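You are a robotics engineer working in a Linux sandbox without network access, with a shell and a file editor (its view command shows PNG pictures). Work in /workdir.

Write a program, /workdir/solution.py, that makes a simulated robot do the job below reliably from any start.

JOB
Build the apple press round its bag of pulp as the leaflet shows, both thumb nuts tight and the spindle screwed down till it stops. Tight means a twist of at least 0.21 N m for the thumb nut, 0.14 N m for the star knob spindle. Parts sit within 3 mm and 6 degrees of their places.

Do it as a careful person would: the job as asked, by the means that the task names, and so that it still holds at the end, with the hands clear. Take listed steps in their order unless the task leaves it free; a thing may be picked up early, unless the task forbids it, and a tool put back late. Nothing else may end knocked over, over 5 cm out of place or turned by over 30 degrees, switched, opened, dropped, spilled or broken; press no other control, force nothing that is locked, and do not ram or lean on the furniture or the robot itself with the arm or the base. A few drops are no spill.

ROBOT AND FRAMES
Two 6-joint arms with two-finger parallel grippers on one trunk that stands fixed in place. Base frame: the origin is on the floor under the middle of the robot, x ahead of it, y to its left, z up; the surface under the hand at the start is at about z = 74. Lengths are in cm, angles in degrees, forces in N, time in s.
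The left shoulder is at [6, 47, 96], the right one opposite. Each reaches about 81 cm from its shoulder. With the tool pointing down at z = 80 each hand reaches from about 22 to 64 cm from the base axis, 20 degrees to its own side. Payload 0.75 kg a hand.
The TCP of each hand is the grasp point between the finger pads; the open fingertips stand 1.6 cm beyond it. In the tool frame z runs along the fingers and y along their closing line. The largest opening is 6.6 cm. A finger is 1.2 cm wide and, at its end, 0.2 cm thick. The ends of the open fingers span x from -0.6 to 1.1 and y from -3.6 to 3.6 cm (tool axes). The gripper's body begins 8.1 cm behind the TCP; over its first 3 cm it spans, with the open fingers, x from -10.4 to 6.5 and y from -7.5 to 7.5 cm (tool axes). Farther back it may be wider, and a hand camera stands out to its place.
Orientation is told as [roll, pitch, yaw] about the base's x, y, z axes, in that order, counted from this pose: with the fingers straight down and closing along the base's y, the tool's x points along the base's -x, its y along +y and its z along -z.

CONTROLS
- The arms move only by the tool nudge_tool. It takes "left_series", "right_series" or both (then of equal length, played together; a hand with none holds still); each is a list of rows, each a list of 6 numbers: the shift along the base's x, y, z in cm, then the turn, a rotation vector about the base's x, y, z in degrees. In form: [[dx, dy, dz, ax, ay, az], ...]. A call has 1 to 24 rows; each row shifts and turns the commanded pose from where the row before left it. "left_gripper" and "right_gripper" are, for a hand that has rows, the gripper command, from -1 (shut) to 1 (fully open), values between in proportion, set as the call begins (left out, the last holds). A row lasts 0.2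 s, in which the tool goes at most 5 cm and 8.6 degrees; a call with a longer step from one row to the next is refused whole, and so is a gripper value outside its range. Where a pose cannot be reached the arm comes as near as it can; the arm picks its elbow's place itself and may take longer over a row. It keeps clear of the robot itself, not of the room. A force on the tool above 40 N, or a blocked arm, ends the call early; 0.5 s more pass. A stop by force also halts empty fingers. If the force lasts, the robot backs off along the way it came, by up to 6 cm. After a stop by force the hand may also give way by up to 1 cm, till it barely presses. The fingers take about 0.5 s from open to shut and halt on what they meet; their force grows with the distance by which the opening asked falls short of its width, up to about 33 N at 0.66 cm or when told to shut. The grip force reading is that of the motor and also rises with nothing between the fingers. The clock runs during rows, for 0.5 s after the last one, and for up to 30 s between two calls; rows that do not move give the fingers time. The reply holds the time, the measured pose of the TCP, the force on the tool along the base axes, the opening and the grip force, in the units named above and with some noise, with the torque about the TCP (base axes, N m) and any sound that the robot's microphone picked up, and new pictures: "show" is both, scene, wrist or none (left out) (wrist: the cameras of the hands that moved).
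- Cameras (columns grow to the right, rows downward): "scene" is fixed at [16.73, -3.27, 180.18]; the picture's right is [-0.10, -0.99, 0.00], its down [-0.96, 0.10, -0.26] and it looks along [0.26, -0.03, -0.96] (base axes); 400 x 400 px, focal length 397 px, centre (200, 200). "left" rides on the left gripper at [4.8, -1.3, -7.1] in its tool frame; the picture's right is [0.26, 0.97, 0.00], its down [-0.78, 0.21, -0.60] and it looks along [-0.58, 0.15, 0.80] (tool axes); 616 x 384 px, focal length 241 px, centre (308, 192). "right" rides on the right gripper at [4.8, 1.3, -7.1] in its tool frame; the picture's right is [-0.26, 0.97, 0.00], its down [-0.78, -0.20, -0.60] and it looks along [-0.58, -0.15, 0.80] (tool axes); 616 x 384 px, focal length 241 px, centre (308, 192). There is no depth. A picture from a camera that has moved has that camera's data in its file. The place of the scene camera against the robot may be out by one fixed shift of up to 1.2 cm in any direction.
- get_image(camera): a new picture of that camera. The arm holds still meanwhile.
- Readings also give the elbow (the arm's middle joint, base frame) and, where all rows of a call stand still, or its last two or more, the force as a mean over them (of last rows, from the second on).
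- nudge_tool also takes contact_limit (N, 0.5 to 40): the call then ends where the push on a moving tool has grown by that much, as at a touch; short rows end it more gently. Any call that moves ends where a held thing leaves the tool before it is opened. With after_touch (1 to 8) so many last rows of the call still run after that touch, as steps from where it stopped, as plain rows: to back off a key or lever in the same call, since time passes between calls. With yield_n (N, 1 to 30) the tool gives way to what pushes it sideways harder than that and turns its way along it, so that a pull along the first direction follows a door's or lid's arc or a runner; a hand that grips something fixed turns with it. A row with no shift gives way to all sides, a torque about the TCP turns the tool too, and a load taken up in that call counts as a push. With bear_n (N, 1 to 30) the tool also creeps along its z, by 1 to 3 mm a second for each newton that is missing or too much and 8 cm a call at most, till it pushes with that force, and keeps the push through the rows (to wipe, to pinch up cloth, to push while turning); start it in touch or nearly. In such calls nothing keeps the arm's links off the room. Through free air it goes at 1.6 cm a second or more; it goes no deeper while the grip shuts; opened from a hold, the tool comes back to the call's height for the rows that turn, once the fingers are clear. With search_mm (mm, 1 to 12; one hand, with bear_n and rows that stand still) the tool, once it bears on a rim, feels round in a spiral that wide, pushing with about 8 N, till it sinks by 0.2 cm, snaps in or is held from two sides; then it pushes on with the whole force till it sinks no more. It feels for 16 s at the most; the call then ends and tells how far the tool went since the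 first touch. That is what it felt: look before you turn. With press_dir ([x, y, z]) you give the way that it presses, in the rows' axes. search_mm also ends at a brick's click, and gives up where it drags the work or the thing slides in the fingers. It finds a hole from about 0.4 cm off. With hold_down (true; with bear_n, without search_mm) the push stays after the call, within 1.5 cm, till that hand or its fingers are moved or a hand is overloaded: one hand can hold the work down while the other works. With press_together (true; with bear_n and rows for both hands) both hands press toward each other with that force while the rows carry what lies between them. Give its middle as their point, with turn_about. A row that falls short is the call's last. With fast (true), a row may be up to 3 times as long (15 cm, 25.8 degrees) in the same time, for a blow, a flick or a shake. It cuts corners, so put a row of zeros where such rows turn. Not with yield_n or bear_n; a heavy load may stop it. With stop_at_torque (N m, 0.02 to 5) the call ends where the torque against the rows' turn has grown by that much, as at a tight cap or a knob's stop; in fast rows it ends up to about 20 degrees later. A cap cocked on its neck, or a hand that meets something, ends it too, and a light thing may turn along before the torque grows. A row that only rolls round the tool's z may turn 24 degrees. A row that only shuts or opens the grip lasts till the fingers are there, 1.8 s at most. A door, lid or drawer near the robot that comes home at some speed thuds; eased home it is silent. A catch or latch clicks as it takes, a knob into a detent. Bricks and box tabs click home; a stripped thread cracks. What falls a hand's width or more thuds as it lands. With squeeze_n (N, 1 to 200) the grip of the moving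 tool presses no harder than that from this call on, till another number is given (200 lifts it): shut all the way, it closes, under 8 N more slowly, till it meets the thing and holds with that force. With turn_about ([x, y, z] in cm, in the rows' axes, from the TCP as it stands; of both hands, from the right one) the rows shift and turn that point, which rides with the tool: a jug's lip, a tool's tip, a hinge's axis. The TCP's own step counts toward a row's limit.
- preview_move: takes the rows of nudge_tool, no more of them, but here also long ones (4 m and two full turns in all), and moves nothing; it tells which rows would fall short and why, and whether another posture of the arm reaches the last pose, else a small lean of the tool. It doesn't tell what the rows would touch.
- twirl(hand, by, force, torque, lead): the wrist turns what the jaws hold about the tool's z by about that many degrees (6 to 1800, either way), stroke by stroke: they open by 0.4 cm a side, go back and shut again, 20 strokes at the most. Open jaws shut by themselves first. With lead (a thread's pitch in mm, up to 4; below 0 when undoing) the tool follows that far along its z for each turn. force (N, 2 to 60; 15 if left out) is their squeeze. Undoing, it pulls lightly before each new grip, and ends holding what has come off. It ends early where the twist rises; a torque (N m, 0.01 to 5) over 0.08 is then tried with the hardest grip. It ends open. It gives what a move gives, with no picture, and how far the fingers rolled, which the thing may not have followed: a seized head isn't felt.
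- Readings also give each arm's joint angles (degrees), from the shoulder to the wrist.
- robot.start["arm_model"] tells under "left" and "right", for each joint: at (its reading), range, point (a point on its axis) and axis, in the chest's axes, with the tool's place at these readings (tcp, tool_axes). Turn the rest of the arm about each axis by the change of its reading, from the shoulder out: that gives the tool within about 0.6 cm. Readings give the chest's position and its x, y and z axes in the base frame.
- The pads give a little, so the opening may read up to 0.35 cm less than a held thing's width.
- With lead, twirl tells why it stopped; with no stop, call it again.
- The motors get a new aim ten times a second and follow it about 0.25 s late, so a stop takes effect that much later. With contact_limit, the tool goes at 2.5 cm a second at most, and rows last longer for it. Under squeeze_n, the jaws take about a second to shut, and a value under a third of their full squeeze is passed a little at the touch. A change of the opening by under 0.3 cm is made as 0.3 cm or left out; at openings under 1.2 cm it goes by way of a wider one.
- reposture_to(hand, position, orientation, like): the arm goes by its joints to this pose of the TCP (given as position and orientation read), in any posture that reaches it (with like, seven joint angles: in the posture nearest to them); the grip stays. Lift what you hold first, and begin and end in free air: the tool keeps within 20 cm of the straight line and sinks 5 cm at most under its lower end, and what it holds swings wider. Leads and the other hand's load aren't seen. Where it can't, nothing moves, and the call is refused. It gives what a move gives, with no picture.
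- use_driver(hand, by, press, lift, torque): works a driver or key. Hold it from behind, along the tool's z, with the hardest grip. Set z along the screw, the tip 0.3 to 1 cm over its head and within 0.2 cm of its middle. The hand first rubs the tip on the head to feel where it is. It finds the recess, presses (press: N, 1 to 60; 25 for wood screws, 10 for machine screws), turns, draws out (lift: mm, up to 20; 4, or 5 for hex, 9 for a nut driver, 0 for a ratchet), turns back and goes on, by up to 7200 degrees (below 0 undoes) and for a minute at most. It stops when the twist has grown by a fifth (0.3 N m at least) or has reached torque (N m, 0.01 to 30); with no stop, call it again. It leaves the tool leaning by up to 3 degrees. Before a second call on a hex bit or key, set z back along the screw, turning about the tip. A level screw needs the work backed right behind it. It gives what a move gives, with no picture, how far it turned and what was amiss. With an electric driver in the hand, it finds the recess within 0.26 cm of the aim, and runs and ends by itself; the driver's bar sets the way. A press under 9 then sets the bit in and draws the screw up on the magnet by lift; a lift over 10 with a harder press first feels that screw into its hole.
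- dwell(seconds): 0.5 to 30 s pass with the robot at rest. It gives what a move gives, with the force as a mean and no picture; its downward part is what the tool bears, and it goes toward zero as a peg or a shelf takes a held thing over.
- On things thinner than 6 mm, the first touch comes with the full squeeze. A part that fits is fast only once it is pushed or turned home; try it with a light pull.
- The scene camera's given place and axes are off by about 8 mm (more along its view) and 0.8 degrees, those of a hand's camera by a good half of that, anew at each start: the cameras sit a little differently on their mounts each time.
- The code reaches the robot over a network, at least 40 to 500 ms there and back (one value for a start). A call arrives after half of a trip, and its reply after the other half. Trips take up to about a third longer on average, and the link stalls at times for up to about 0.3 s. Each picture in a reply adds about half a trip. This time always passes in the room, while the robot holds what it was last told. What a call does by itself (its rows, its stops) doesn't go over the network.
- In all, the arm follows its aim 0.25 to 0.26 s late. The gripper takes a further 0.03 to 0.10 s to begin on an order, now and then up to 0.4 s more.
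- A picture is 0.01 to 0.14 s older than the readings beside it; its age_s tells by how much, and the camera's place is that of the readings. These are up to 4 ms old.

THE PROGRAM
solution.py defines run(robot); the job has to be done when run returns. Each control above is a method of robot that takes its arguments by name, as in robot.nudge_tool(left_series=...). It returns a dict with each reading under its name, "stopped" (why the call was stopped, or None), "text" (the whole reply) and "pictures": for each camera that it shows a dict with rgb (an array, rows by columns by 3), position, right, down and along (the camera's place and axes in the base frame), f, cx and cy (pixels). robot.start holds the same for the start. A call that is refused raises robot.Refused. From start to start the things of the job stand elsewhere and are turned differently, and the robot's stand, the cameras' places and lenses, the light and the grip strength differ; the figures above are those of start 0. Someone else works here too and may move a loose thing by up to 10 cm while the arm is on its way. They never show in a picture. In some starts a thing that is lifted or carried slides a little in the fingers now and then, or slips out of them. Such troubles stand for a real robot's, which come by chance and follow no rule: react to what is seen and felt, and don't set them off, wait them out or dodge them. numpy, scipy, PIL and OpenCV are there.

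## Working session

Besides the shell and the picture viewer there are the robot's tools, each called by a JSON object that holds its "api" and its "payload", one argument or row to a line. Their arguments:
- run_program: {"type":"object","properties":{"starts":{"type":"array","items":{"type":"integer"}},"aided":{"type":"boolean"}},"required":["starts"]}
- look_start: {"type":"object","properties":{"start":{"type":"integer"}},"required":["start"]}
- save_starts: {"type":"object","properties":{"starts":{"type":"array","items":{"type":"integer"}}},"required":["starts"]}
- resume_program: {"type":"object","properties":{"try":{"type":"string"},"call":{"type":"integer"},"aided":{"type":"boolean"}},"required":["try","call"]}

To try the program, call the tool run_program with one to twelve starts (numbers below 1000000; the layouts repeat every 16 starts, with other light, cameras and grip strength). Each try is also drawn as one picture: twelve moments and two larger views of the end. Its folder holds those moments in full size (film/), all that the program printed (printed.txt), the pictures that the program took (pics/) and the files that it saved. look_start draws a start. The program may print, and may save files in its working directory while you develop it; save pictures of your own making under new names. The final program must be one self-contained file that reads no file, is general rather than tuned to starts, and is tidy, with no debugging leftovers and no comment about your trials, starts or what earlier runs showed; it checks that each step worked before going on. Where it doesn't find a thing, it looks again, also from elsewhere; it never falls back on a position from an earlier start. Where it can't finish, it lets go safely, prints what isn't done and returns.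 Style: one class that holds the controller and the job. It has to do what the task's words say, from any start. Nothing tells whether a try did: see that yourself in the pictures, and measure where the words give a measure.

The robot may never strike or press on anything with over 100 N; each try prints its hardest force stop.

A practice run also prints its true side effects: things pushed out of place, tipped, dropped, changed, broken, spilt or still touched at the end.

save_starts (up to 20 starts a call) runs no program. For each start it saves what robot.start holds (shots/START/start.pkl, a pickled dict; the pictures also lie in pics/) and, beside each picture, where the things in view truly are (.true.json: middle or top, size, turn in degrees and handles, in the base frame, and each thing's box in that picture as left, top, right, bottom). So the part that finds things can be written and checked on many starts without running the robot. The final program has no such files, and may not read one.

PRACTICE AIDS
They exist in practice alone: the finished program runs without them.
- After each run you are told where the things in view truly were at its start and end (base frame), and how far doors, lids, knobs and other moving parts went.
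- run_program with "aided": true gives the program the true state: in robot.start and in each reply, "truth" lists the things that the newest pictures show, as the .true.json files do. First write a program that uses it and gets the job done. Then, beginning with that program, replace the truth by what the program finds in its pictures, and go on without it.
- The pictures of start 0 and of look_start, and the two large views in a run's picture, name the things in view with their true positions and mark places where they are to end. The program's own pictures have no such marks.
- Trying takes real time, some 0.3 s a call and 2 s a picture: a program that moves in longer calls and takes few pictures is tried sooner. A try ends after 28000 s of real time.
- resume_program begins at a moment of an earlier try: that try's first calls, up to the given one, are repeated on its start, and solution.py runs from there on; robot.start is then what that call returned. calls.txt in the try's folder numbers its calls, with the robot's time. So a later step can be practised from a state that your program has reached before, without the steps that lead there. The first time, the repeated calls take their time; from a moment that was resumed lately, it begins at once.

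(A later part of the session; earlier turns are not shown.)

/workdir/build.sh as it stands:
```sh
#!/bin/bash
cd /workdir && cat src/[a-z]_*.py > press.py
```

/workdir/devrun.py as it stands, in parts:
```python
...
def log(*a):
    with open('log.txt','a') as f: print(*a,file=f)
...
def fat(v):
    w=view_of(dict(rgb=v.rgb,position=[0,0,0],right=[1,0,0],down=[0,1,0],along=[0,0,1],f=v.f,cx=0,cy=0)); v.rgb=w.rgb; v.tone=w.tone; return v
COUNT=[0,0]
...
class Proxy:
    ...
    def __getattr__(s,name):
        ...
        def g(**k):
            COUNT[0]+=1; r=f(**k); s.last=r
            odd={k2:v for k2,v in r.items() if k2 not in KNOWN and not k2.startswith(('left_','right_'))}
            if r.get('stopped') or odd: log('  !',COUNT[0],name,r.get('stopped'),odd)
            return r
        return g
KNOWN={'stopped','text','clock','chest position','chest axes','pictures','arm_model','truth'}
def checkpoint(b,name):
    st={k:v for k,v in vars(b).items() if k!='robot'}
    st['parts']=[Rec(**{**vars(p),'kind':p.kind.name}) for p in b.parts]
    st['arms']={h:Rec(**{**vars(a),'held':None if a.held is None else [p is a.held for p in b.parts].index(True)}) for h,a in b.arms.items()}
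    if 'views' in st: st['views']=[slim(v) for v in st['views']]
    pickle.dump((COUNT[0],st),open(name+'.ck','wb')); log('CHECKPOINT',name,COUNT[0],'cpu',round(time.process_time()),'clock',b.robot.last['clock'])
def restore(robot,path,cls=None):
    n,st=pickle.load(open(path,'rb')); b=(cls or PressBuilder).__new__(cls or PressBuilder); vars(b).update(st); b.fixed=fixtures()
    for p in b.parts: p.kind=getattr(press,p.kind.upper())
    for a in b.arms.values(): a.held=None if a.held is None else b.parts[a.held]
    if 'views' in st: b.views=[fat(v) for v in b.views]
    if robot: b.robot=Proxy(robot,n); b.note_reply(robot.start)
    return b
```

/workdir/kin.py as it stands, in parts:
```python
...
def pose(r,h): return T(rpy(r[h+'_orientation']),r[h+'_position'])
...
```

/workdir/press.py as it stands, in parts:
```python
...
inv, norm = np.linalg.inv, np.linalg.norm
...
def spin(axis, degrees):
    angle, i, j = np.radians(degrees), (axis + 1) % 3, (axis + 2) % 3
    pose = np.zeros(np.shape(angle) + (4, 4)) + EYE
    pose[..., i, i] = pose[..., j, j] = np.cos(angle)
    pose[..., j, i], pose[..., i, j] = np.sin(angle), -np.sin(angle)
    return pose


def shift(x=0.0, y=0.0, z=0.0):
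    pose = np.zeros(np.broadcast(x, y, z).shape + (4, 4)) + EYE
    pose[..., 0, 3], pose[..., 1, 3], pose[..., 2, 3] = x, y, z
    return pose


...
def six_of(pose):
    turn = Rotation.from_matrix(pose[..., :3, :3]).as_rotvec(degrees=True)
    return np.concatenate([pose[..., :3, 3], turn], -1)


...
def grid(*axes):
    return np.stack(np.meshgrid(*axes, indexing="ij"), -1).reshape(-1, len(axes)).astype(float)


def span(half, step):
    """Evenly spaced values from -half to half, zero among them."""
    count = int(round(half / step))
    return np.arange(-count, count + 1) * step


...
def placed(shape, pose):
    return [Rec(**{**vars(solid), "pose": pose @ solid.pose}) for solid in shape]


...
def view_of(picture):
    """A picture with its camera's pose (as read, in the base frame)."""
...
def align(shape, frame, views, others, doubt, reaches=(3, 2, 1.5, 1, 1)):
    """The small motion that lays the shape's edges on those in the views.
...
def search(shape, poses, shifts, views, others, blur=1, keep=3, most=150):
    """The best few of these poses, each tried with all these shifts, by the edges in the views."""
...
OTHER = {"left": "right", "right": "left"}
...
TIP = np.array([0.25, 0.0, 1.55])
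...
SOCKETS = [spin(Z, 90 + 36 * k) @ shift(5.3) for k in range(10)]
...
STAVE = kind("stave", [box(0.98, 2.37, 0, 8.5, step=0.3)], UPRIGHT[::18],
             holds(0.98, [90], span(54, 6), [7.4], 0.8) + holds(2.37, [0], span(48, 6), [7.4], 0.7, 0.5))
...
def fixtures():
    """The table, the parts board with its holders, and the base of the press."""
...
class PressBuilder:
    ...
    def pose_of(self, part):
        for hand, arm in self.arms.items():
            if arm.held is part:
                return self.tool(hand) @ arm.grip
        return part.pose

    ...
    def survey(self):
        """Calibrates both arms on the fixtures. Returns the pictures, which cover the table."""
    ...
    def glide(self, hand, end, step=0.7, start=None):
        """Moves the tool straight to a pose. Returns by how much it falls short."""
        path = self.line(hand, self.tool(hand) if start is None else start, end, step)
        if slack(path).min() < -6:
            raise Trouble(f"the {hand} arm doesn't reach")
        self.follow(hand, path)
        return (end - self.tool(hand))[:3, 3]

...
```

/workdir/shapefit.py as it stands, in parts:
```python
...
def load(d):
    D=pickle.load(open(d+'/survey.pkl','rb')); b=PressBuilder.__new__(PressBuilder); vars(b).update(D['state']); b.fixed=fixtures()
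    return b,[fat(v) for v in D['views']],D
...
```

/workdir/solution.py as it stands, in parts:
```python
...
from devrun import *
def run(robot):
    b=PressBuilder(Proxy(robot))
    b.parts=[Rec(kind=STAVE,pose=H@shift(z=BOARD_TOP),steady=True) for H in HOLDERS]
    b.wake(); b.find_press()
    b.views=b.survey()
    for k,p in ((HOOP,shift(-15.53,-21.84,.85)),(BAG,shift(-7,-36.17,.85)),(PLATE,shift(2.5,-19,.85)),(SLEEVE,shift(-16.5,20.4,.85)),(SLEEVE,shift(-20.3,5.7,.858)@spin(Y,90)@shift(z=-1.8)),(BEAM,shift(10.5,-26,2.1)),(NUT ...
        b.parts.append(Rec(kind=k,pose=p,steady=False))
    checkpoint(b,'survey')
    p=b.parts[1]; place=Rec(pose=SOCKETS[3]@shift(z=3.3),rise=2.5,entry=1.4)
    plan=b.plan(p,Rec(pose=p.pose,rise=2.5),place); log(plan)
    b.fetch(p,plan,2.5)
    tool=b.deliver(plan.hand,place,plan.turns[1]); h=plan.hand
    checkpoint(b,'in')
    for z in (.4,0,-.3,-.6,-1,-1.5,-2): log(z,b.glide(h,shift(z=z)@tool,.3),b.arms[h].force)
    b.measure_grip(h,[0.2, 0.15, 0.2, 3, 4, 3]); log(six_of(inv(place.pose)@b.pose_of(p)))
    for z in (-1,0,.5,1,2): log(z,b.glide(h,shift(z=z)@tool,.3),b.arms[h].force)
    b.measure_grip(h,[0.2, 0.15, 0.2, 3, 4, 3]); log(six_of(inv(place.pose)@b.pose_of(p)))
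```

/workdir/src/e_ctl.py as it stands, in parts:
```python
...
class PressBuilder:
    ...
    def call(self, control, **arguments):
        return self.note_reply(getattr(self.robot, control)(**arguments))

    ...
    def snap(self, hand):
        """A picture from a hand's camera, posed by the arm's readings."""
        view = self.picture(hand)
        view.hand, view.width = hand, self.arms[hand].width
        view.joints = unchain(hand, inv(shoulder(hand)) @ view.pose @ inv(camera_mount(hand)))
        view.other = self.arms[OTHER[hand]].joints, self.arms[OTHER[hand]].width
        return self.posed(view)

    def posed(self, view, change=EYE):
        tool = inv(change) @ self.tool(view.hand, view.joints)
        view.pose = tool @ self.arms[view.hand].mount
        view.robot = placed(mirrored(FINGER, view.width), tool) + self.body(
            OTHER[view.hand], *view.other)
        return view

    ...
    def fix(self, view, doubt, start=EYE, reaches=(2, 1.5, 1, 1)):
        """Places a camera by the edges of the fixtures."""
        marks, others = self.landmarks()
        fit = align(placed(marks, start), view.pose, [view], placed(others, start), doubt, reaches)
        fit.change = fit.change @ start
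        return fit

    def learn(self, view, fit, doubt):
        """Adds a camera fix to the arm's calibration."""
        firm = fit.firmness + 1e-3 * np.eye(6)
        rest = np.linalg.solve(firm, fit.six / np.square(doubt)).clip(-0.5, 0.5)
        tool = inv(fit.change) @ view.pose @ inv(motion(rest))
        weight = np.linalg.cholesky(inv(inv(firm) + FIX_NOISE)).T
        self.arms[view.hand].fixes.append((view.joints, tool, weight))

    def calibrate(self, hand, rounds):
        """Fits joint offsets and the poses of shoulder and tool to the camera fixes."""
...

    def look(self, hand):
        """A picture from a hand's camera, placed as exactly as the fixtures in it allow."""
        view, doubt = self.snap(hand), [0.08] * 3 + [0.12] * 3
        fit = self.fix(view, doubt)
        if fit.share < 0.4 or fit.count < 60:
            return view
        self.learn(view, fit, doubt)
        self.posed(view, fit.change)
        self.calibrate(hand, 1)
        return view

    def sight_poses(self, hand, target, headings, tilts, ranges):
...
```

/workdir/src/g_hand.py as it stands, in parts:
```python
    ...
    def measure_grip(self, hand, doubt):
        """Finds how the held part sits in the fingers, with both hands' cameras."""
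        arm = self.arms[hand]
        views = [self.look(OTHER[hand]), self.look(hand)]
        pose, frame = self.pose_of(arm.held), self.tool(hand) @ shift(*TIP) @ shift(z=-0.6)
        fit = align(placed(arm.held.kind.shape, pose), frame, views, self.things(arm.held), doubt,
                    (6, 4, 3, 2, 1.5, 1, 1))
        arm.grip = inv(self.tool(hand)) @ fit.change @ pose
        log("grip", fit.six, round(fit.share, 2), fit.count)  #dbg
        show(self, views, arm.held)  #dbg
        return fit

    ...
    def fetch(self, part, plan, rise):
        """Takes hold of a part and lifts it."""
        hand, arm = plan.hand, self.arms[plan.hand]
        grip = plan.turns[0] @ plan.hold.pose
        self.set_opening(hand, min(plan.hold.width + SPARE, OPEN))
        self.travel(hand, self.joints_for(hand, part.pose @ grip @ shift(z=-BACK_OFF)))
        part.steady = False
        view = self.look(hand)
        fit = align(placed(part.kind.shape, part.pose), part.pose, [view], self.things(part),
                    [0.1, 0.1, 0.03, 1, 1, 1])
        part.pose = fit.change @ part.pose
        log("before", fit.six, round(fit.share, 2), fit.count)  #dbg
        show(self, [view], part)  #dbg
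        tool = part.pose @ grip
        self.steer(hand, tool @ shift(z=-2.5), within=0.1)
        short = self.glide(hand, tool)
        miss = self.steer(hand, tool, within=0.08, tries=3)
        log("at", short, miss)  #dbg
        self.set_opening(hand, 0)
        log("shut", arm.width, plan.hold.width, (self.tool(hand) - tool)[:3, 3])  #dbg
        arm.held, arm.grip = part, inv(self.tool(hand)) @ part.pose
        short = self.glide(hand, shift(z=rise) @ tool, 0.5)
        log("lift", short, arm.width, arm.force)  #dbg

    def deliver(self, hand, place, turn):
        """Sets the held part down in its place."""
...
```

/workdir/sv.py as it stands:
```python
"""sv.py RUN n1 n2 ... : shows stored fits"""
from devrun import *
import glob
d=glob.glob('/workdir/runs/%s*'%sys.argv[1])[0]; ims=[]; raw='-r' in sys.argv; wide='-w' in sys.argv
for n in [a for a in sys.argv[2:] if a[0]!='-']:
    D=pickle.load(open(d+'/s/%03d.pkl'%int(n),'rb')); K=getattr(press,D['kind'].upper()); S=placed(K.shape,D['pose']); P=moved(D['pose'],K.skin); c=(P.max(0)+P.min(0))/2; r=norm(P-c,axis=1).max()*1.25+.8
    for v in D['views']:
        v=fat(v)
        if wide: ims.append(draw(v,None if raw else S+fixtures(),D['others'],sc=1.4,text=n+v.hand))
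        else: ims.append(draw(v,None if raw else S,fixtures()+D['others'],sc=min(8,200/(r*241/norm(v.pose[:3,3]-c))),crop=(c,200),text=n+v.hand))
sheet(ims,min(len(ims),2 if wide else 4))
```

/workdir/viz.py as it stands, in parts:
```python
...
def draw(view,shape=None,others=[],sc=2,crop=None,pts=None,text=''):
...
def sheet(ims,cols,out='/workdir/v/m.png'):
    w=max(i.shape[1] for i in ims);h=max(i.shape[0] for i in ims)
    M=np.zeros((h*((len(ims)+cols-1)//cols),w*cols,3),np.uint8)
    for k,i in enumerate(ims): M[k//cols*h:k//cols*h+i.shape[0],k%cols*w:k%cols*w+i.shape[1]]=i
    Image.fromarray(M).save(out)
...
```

{"api": "run_program", "payload": {
  "starts": [0]
}}

```text
start 0: the program crashed; ended at 17 s after 9 calls; force stops 0; side effects: none; picture: runs/013_start0/film.png
truly, at the start (base frame, cm): stave middle [56.5, 26.0, 79.1], turned -90.0 degrees; stave middle [56.5, 20.2, 79.1], turned -90.0 degrees; stave middle [56.5, 14.4, 79.1], turned -90.0 degrees; stave middle [56.5, 8.6, 79.1], turned -90.0 degrees; stave middle [48.0, 26.0, 79.1], turned -90.0 degrees; stave middle [48.0, 20.2, 79.1], turned -90.0 degrees; stave middle [48.0, 14.4, 79.1], turned -90.0 degrees; stave middle [48.0, 8.6, 79.1], turned -90.0 degrees; stave middle [39.5, 26.0, 79.1], turned -90.0 degrees; stave middle [39.5, 20.2, 79.1], turned -90.0 degrees; steel hoop middle [32.5, -29.8, 75.8], turned 12.0 degrees; apple pulp bag middle [41.0, -44.1, 78.9], turned -95.0 degrees; pressing plate middle [50.5, -27.0, 76.8], turned -90.0 degrees; cross beam middle [58.5, -34.0, 76.9], turned -90.0 degrees; black sleeve middle [31.5, 12.4, 76.7], turned 36.0 degrees; black sleeve middle [27.7, -2.3, 74.8], turned -91.0 degrees
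truly, at the end (base frame, cm): stave middle [56.5, 26.0, 79.1], turned -90.0 degrees; stave middle [56.5, 20.2, 79.1], turned -90.0 degrees; stave middle [56.5, 14.4, 79.1], turned -90.0 degrees; stave middle [56.5, 8.6, 79.1], turned -90.0 degrees; stave middle [48.0, 26.0, 79.1], turned -90.0 degrees; stave middle [48.0, 20.2, 79.1], turned -90.0 degrees; stave middle [48.0, 14.4, 79.1], turned -90.0 degrees; stave middle [48.0, 8.6, 79.1], turned -90.0 degrees; stave middle [39.5, 26.0, 79.1], turned -90.0 degrees; stave middle [39.5, 20.2, 79.1], turned -90.0 degrees; steel hoop middle [32.5, -29.8, 75.8], turned 12.0 degrees; apple pulp bag middle [41.0, -44.1, 78.9], turned -95.0 degrees; pressing plate middle [50.5, -27.0, 76.8], turned -90.0 degrees; cross beam middle [58.5, -34.0, 76.9], turned -90.0 degrees; black sleeve middle [31.5, 12.4, 76.7], turned 36.0 degrees; black sleeve middle [27.7, -2.3, 74.8], turned -91.0 degrees
Traceback (most recent call last):
  File "solution.py", line 6, in run
    b.wake(); b.find_press()
              ~~~~~~~~~~~~^^
  File "/workdir/press.py", line 889, in find_press
    view = self.picture("scene")
  File "/workdir/press.py", line 808, in picture
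    return view_of(self.call("get_image", camera=camera)["pictures"][camera])
                   ~~~~~~~~~^^^^^^^^^^^^^^^^^^^^^^^^^^^^
  File "/workdir/press.py", line 630, in call
    return self.note_reply(getattr(self.robot, control)(**arguments))
           ~~~~~~~~~~~~~~~^^^^^^^^^^^^^^^^^^^^^^^^^^^^^^^^^^^^^^^^^^^
  File "/workdir/press.py", line 620, in note_reply
    pose = shift(*reply[f"{hand}_position"])
                  ~~~~~^^^^^^^^^^^^^^^^^^^^
KeyError: 'left_position'
```

```bash
cd /workdir && python - <<'E'
s=open('src/e_ctl.py').read()
s=s.replace('''view_of(self.call("get_image", camera=camera)["pictures"][camera])''','''view_of(self.robot.get_image(camera=camera)["pictures"][camera])''')
s=s.replace('''        view.other = self.arms''','''        self.arms[hand].joints = view.joints
        view.other = self.arms''')
s=s.replace('''    def look(self, hand):
        """A picture from a hand's camera, placed as exactly as the fixtures in it allow."""
        view, doubt = self.snap(hand), [0.08] * 3 + [0.12] * 3
        fit = self.fix(view, doubt)
        if fit.share < 0.4 or fit.count < 60:
            return view
        self.learn(view, fit, doubt)
        self.posed(view, fit.change)
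        self.calibrate(hand, 1)
        return view
''','''    def look(self, *hands):
        """Pictures from the hands' cameras, placed as exactly as the fixtures in them allow."""
        views, doubt = [self.snap(hand) for hand in hands], [0.08] * 3 + [0.12] * 3
        for view in views:
            fit = self.fix(view, doubt)
            log("  fix", view.hand, round(fit.share, 2), fit.count, fit.six)  #dbg
            if fit.share > 0.4 and fit.count > 60:
                self.learn(view, fit, doubt)
                self.posed(view, fit.change)
                self.calibrate(view.hand, 1)
        return views
''')
open('src/e_ctl.py','w').write(s)
s=open('src/g_hand.py').read()
s=s.replace('[self.look(OTHER[hand]), self.look(hand)]','self.look(OTHER[hand], hand)').replace('view = self.look(hand)','view, = self.look(hand)')
open('src/g_hand.py','w').write(s)
s=open('solution.py').read()
s=s.replace('def run(robot):','@guard\ndef run(robot):')
open('solution.py','w').write(s)
open('devrun.py','a').write('''def guard(f):
    def run(robot):
        t=time.time()
        try: f(robot)
        except Exception: log(traceback.format_exc()[-1500:])
        log('END calls',COUNT[0],'wall',round(time.time()-t),'cpu',round(time.process_time()))
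    return run
''')
E
./build.sh; cat > lg <<'E'
#!/bin/bash
d=$(ls -d /workdir/runs/* | tail -1); echo $d; tail -n ${1:-70} $d/log.txt | cut -c1-${2:-220}
E
chmod +x lg
```

```text
(no output)
```

{"api": "run_program", "payload": {
  "starts": [0]
}}

```text
start 0: the program ran to its end; ended at 146 s after 72 calls; force stops 0; side effects: press stave9 is still touched; picture: runs/014_start0/film.png
truly, at the start (base frame, cm): stave middle [56.5, 26.0, 79.1], turned -90.0 degrees; stave middle [56.5, 20.2, 79.1], turned -90.0 degrees; stave middle [56.5, 14.4, 79.1], turned -90.0 degrees; stave middle [56.5, 8.6, 79.1], turned -90.0 degrees; stave middle [48.0, 26.0, 79.1], turned -90.0 degrees; stave middle [48.0, 20.2, 79.1], turned -90.0 degrees; stave middle [48.0, 14.4, 79.1], turned -90.0 degrees; stave middle [48.0, 8.6, 79.1], turned -90.0 degrees; stave middle [39.5, 26.0, 79.1], turned -90.0 degrees; stave middle [39.5, 20.2, 79.1], turned -90.0 degrees; steel hoop middle [32.5, -29.8, 75.8], turned 12.0 degrees; apple pulp bag middle [41.0, -44.1, 78.9], turned -95.0 degrees; pressing plate middle [50.5, -27.0, 76.8], turned -90.0 degrees; cross beam middle [58.5, -34.0, 76.9], turned -90.0 degrees; black sleeve middle [31.5, 12.4, 76.7], turned 36.0 degrees; black sleeve middle [27.7, -2.3, 74.8], turned -91.0 degrees
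truly, at the end (base frame, cm): stave middle [56.5, 26.0, 79.1], turned -90.0 degrees; stave middle [56.5, 20.2, 79.1], turned -90.0 degrees; stave middle [56.5, 14.4, 79.1], turned -90.0 degrees; stave middle [56.5, 8.6, 79.1], turned -90.0 degrees; stave middle [48.0, 26.0, 79.1], turned -90.0 degrees; stave middle [48.0, 20.2, 79.1], turned -90.0 degrees; stave middle [48.0, 14.4, 79.1], turned -90.0 degrees; stave middle [48.0, 8.6, 79.1], turned -90.0 degrees; stave middle [39.5, 26.0, 79.1], turned -90.0 degrees; stave middle [39.5, 20.2, 81.7], turned -90.0 degrees; steel hoop middle [32.5, -29.8, 75.8], turned 12.0 degrees; apple pulp bag middle [41.0, -44.1, 78.9], turned -95.0 degrees; pressing plate middle [50.5, -27.0, 76.8], turned -90.0 degrees; cross beam middle [58.5, -34.0, 76.9], turned -90.0 degrees; black sleeve middle [31.5, 12.4, 76.7], turned 36.0 degrees; black sleeve middle [27.7, -2.3, 74.8], turned -91.0 degrees
```

```bash
cd /workdir && ./lg
```

```text
/workdir/runs/014_start0
  ! 44 get_image None {'taken': ''}
  ! 45 nudge_tool None {"right joints allow a turn about the tool's z of": [150.0, -190.0]}
  ! 46 get_image None {'taken': ''}
  ! 47 nudge_tool None {"right joints allow a turn about the tool's z of": [170.0, -170.0]}
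  ! 48 get_image None {'taken': ''}
  ! 49 nudge_tool None {"right joints allow a turn about the tool's z of": [130.0, -210.0]}
  ! 50 get_image None {'taken': ''}
  ! 51 nudge_tool None {"right joints allow a turn about the tool's z of": [170.0, -170.0]}
  ! 52 get_image None {'taken': ''}
  ! 53 nudge_tool None {"right joints allow a turn about the tool's z of": [210.0, -130.0]}
  ! 54 get_image None {'taken': ''}
  ! 55 nudge_tool None {"right joints allow a turn about the tool's z of": [170.0, -170.0]}
  ! 56 get_image None {'taken': ''}
  ! 57 nudge_tool None {"right joints allow a turn about the tool's z of": [150.0, -190.0]}
  ! 58 get_image None {'taken': ''}
  ! 59 nudge_tool None {"right joints allow a turn about the tool's z of": [270.0, -70.0]}
  ! 60 get_image None {'taken': ''}
  ! 61 nudge_tool None {"right joints allow a turn about the tool's z of": [170.0, -170.0]}
CHECKPOINT survey 61 cpu 15 clock 124.7
namespace(hand='left', hold=namespace(pose=array([[-0.  , -1.  ,  0.  , -0.  ],
       [-0.87,  0.  ,  0.5 , -0.16],
       [-0.5 ,  0.  , -0.87,  8.17],
       [ 0.  ,  0.  ,  0.  ,  1.  ]]), width=0.98, price=np.float64(0.4444444444444444)), cost=np.float64(2.0208119561251854), turns=array([[[-1., -0.,  0.,  0.],
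        [ 0., -1.,  0.,  0.],
        [ 0.,  0.,  1.,  0.],
        [ 0.,  0.,  0.,  1.]],

       [[ 1., -0.,  0.,  0.],
        [ 0.,  1.,  0.,  0.],
        [ 0.,  0.,  1.,  0.],
        [ 0.,  0.,  0.,  1.]]]))
  ! 62 nudge_tool None {"left joints allow a turn about the tool's z of": [170.0, -170.0]}
  ! 63 nudge_tool None {"left joints allow a turn about the tool's z of": [80.0, -260.0]}
  ! 64 get_image None {'taken': ''}
  fix left 0.69 651 [-0.02 -0.02 -0.06  0.09 -0.04  0.06]
before [-0.02 -0.04 -0.    0.03  0.2   0.28] 0.78 82
  [s1 call 64]
  ! 65 nudge_tool None {"left joints allow a turn about the tool's z of": [80.0, -260.0]}
  ! 66 nudge_tool None {"left joints allow a turn about the tool's z of": [80.0, -260.0]}
  ! 67 nudge_tool None {"left joints allow a turn about the tool's z of": [80.0, -260.0]}
  ! 68 nudge_tool None {"left joints allow a turn about the tool's z of": [80.0, -260.0]}
  ! 69 nudge_tool None {"left joints allow a turn about the tool's z of": [80.0, -260.0]}
  ! 70 nudge_tool None {"left joints allow a turn about the tool's z of": [80.0, -260.0]}
at [-0.07 -0.05 -0.09] [-0.09  0.02  0.01]
  ! 71 nudge_tool None {"left joints allow a turn about the tool's z of": [80.0, -260.0]}
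shut 0.9 0.98 [ 0.09 -0.04 -0.02]
  ! 72 nudge_tool None {"left joints allow a turn about the tool's z of": [80.0, -260.0]}
lift [-0.01  0.   -0.06] 0.9 [ 0.4 -0.8 -4.4]
Traceback (most recent call last):
  File "/workdir/devrun.py", line 44, in run
    try: f(robot)
         ~^^^^^^^
  File "solution.py", line 15, in run
    tool=b.deliver(plan.hand,place,plan.turns[1]); h=plan.hand
  File "/workdir/press.py", line 1126, in deliver
    self.travel(hand, self.joints_for(hand, shift(z=place.rise) @ goal @ inv(arm.grip)))
    ~~~~~~~~~~~^^^^^^^^^^^^^^^^^^^^^^^^^^^^^^^^^^^^^^^^^^^^^^^^^^^^^^^^^^^^^^^^^^^^^^^^^
  File "/workdir/press.py", line 779, in travel
    stops = self.route(hand, goal)
  File "/workdir/press.py", line 772, in route
    if usable(0, i, first[i]) and usable(1, j, last[j]) and clear(first[i], last[j]):
                                                            ~~~~~^^^^^^^^^^^^^^^^^^^
  File "/workdir/press.py", line 750, in clear
    path = self.sweep(hand, start, end, 1.5)
  File "/workdir/press.py", line 738, in sweep
    count = int(norm(lengths) / step) + 1
            ~~~^^^^^^^^^^^^^^^^^^^^^^
ValueError: cannot convert float NaN to integer

END calls 72 wall 74 cpu 15
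```

```bash
cd /workdir && python - <<'E'
s=open('src/g_hand.py').read()
s=s.replace('''        grip = plan.turns[0] @ plan.hold.pose
''','''        part.pose, grip = part.pose @ plan.turns[0], plan.hold.pose
''')
open('src/g_hand.py','w').write(s)
s=open('devrun.py').read()
s=s.replace("k2.startswith(('left_','right_'))","k2.startswith(('left_','right_','left joints allow','right joints allow'))").replace("'truth'}","'truth','taken'}")
open('devrun.py','w').write(s)
E
./build.sh; cat > solution.py <<'E'
import sys; sys.path.insert(0,'/workdir')
from devrun import *
@guard
def run(robot):
    b=restore(robot,'/workdir/runs/014_start0/survey.ck')
    p=b.parts[1]; place=Rec(pose=SOCKETS[3]@shift(z=3.3),rise=2.5,entry=1.4)
    plan=b.plan(p,Rec(pose=p.pose,rise=2.5),place)
    b.fetch(p,plan,2.5)
    tool=b.deliver(plan.hand,place,plan.turns[1]); h=plan.hand
    checkpoint(b,'in')
    for z in (.4,0,-.3,-.6,-1,-1.5,-2): log(z,b.glide(h,shift(z=z)@tool,.3),b.arms[h].force)
    b.measure_grip(h,[0.2, 0.15, 0.2, 3, 4, 3]); log(six_of(inv(place.pose)@b.pose_of(p)))
    for z in (-1,0,.5,1,2): log(z,b.glide(h,shift(z=z)@tool,.3),b.arms[h].force)
    b.measure_grip(h,[0.2, 0.15, 0.2, 3, 4, 3]); log(six_of(inv(place.pose)@b.pose_of(p)))
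E
```

```text
(no output)
```

{"api": "resume_program", "payload": {
  "try": "014_start0",
  "call": 61
}}

```text
start 0: the program ran to its end; ended at 185 s after 46 calls; force stops 0; side effects: press stave9 is still touched; picture: runs/015_start0/film.png
truly, at the start (base frame, cm): stave middle [56.5, 26.0, 79.1], turned -90.0 degrees; stave middle [56.5, 20.2, 79.1], turned -90.0 degrees; stave middle [56.5, 14.4, 79.1], turned -90.0 degrees; stave middle [56.5, 8.6, 79.1], turned -90.0 degrees; stave middle [48.0, 26.0, 79.1], turned -90.0 degrees; stave middle [48.0, 20.2, 79.1], turned -90.0 degrees; stave middle [48.0, 14.4, 79.1], turned -90.0 degrees; stave middle [48.0, 8.6, 79.1], turned -90.0 degrees; stave middle [39.5, 26.0, 79.1], turned -90.0 degrees; stave middle [39.5, 20.2, 79.1], turned -90.0 degrees; steel hoop middle [32.5, -29.8, 75.8], turned 12.0 degrees; apple pulp bag middle [41.0, -44.1, 78.9], turned -95.0 degrees; pressing plate middle [50.5, -27.0, 76.8], turned -90.0 degrees; cross beam middle [58.5, -34.0, 76.9], turned -90.0 degrees; black sleeve middle [31.5, 12.4, 76.7], turned 36.0 degrees; black sleeve middle [27.7, -2.3, 74.8], turned -91.0 degrees
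truly, at the end (base frame, cm): stave middle [56.5, 26.0, 79.1], turned -90.0 degrees; stave middle [56.5, 20.2, 79.1], turned -90.0 degrees; stave middle [56.5, 14.4, 79.1], turned -90.0 degrees; stave middle [56.5, 8.6, 79.1], turned -90.0 degrees; stave middle [48.0, 26.0, 79.1], turned -90.0 degrees; stave middle [48.0, 20.2, 79.1], turned -90.0 degrees; stave middle [48.0, 14.4, 79.1], turned -90.0 degrees; stave middle [48.0, 8.6, 79.1], turned -90.0 degrees; stave middle [39.5, 26.0, 79.1], turned -90.0 degrees; stave middle [42.9, -9.6, 83.5], turned -72.0 degrees; steel hoop middle [32.5, -29.8, 75.8], turned 13.0 degrees; apple pulp bag middle [41.0, -44.1, 78.9], turned -95.0 degrees; pressing plate middle [50.5, -27.0, 76.8], turned -90.0 degrees; cross beam middle [58.5, -34.0, 76.9], turned -90.0 degrees; black sleeve middle [31.5, 12.4, 76.7], turned 36.0 degrees; black sleeve middle [27.7, -2.3, 74.8], turned -91.0 degrees
```

```bash
cd /workdir && ./lg
```

```text
/workdir/runs/015_start0
  fix left 0.7 654 [-0.03 -0.04 -0.06  0.05 -0.08  0.07]
before [ 0.04  0.04 -0.    0.1  -0.3   0.43] 0.79 82
  [s1 call 64]
at [-0.09 -0.05 -0.1 ] [-0.06 -0.02 -0.03]
shut 0.9 0.98 [0.07 0.01 0.04]
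lift [ 0.03 -0.08 -0.09] 0.9 [ 0.   0.7 -5.3]
watch namespace(cost=np.float64(2.425073808138969), index=np.int64(306)) (array([ 8.46, 15.2 , -4.63]), np.float64(-0.14971540080380277))
  fix right 0.75 790 [-0.13  0.06  0.02  0.27  0.01 -0.11]
  fix left 0.83 122 [-0.02  0.02 -0.01 -0.02  0.11 -0.02]
grip [ 0.17  0.07  0.28  0.28 -0.71  0.57] 0.77 201
  [s2 call 84]
enter [ 0.09 -0.03  0.16] [ 0.06 -0.03  0.16] [-6.8  8.7  1.3]
CHECKPOINT in 91 cpu 1 clock 167.0
0.4 [ 0.06 -0.02 -0.23] [-4.7  6.3 -1.1]
0 [ 0.05 -0.02 -0.16] [-1.9  2.4  3. ]
-0.3 [-0.04  0.07 -0.47] [ 4.6 -6.5  5.6]
-0.6 [-0.12  0.19 -0.74] [ 4.3 -5.1  9.9]
-1 [-0.12  0.22 -1.15] [-2.4  3.9  9.2]
-1.5 [-0.19  0.4  -1.64] [-0.7  1.9 12.1]
-2 [-0.25  0.45 -2.13] [-1.7  2.2 13. ]
  fix right 0.76 727 [-0.11  0.07  0.03  0.13  0.02 -0.05]
  fix left 0.8 123 [ 0.02  0.    0.03 -0.01  0.09 -0.08]
grip [-0.01 -0.05 -0.17  0.28  3.01  0.66] 0.59 168
  [s3 call 100]
[-0.06  0.31  0.28 -0.94  0.3  -0.45]
-1 [-0.14  0.38 -1.15] [-4.9  7.   4.3]
0 [ 0.03  0.01 -0.19] [-4.2  6.3 -1. ]
0.5 [ 0.08 -0.04  0.17] [ 4.8 -8.4 -3.1]
1 [ 0.03 -0.1   0.1 ] [-0.5  0.2 -3.1]
2 [ 0.13 -0.07  0.14] [-2.1  1.9 -3.6]
  fix right 0.76 745 [-0.07  0.05  0.03  0.1   0.07  0.  ]
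  fix left 0.78 123 [-0.03 -0.    0.01 -0.01  0.09  0.02]
grip [ 0.01  0.08  0.09 -0.49 -2.37 -1.47] 0.6 202
  [s4 call 107]
[ 0.19 -0.34  1.95 -1.28 -0.63  0.93]
END calls 107 wall 41 cpu 1
```

```bash
cd /workdir && python sv.py 015 2 3 4 -w
```

```text
(no output)
```

View /workdir/v/m.png

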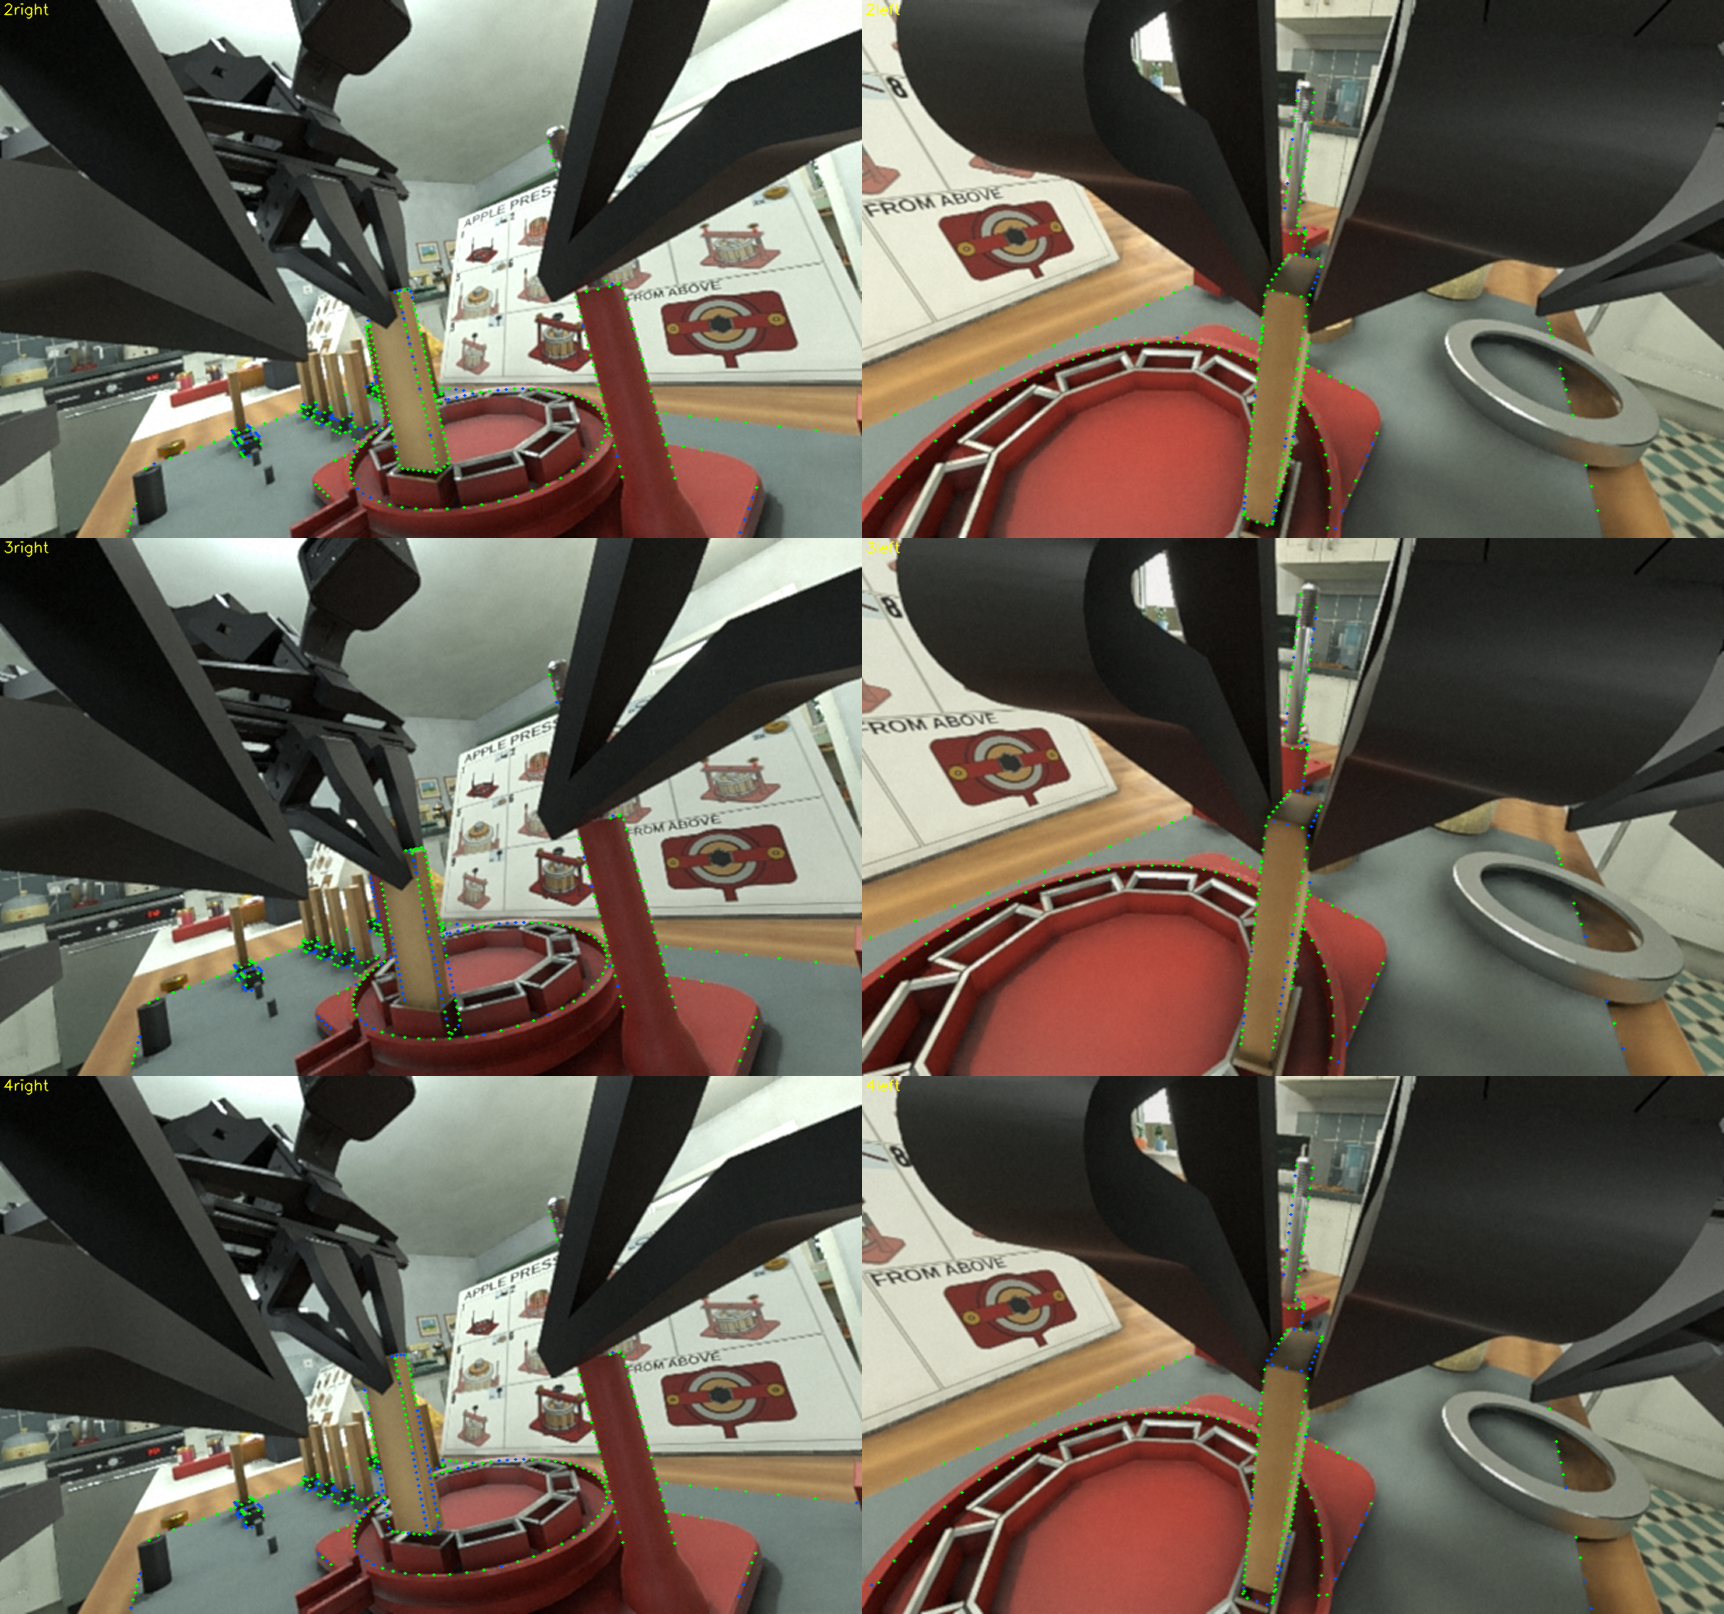

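```bash
cd /workdir && cat > t5.py <<'E'
from devrun import *
ims=[]
for n in (2,3,4):
    D=pickle.load(open('runs/015_start0/s/%03d.pkl'%n,'rb')); V=[fat(v) for v in D['views']]; O=fixtures()+D['others']; pose=D['pose']
    frame=D['tools']['left']@shift(*TIP)@shift(z=-.6); t=time.time()
    starts=search(STAVE.shape,frame@spin(Y,span(12,1.5))@inv(frame)@pose,grid(span(.8,.1),span(.2,.1),span(.8,.1))@frame[:3,:3].T,V,O,1,5)
    t1=time.time()-t; best=None
    for s in [pose]+starts:
        f=align(placed(STAVE.shape,s),frame,V,O,[.2,.15,.2,3,4,3],(2,1.5,1,1,1)); P=f.change@s
        print(n,round(f.share,2),six_of(inv(SOCKETS[3])@P))
        if best is None or f.share>best[0]: best=f.share,P
    print(t1,time.time()-t)
    c=best[1][:3,3]+(0,0,4)
    if n>2:
      for v in V: ims.append(draw(v,placed(STAVE.shape,best[1]),O,sc=210/(5.5*241/norm(v.pose[:3,3]-c)),crop=(c,210)))
sheet(ims,4)
E
python t5.py
```

```text
2 0.78 [-0.14  0.14  4.92  0.87  0.26 -0.38]
2 0.78 [-0.14  0.14  4.92  0.87  0.26 -0.38]
2 0.78 [-0.14  0.14  4.92  0.93  0.27 -0.4 ]
2 0.77 [-0.14  0.14  4.92  0.82  0.23 -0.41]
2 0.68 [-0.13  0.11  5.54  0.5   0.24 -0.52]
2 0.65 [-0.13  0.09  5.82  0.13  0.22 -0.5 ]
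0.37923288345336914 0.42542028427124023
3 0.73 [-0.03  0.03  3.58 -3.21 -0.04 -0.28]
3 0.76 [-0.02 -0.06  3.54 -4.16 -0.2  -0.19]
3 0.75 [-0.01 -0.05  3.55 -3.95 -0.22 -0.1 ]
3 0.75 [-0.02 -0.07  3.54 -4.31 -0.21 -0.22]
3 0.69 [-0.02 -0.02  4.2  -4.27 -0.18 -0.31]
3 0.69 [-0.02 -0.1   2.99 -4.16 -0.15 -0.37]
0.29821038246154785 0.3404676914215088
4 0.72 [ 0.15 -0.1   5.26  0.54 -0.29  0.53]
4 0.76 [ 0.13 -0.04  5.27  0.94 -0.13  0.17]
4 0.75 [ 0.14 -0.05  5.26  0.88 -0.15  0.26]
4 0.76 [ 0.14 -0.05  5.26  0.83 -0.17  0.25]
4 0.75 [ 0.13 -0.04  5.27  1.17 -0.08  0.18]
4 0.6 [ 0.15 -0.12  6.26 -0.01 -0.43  0.52]
0.33831071853637695 0.38254880905151367
```

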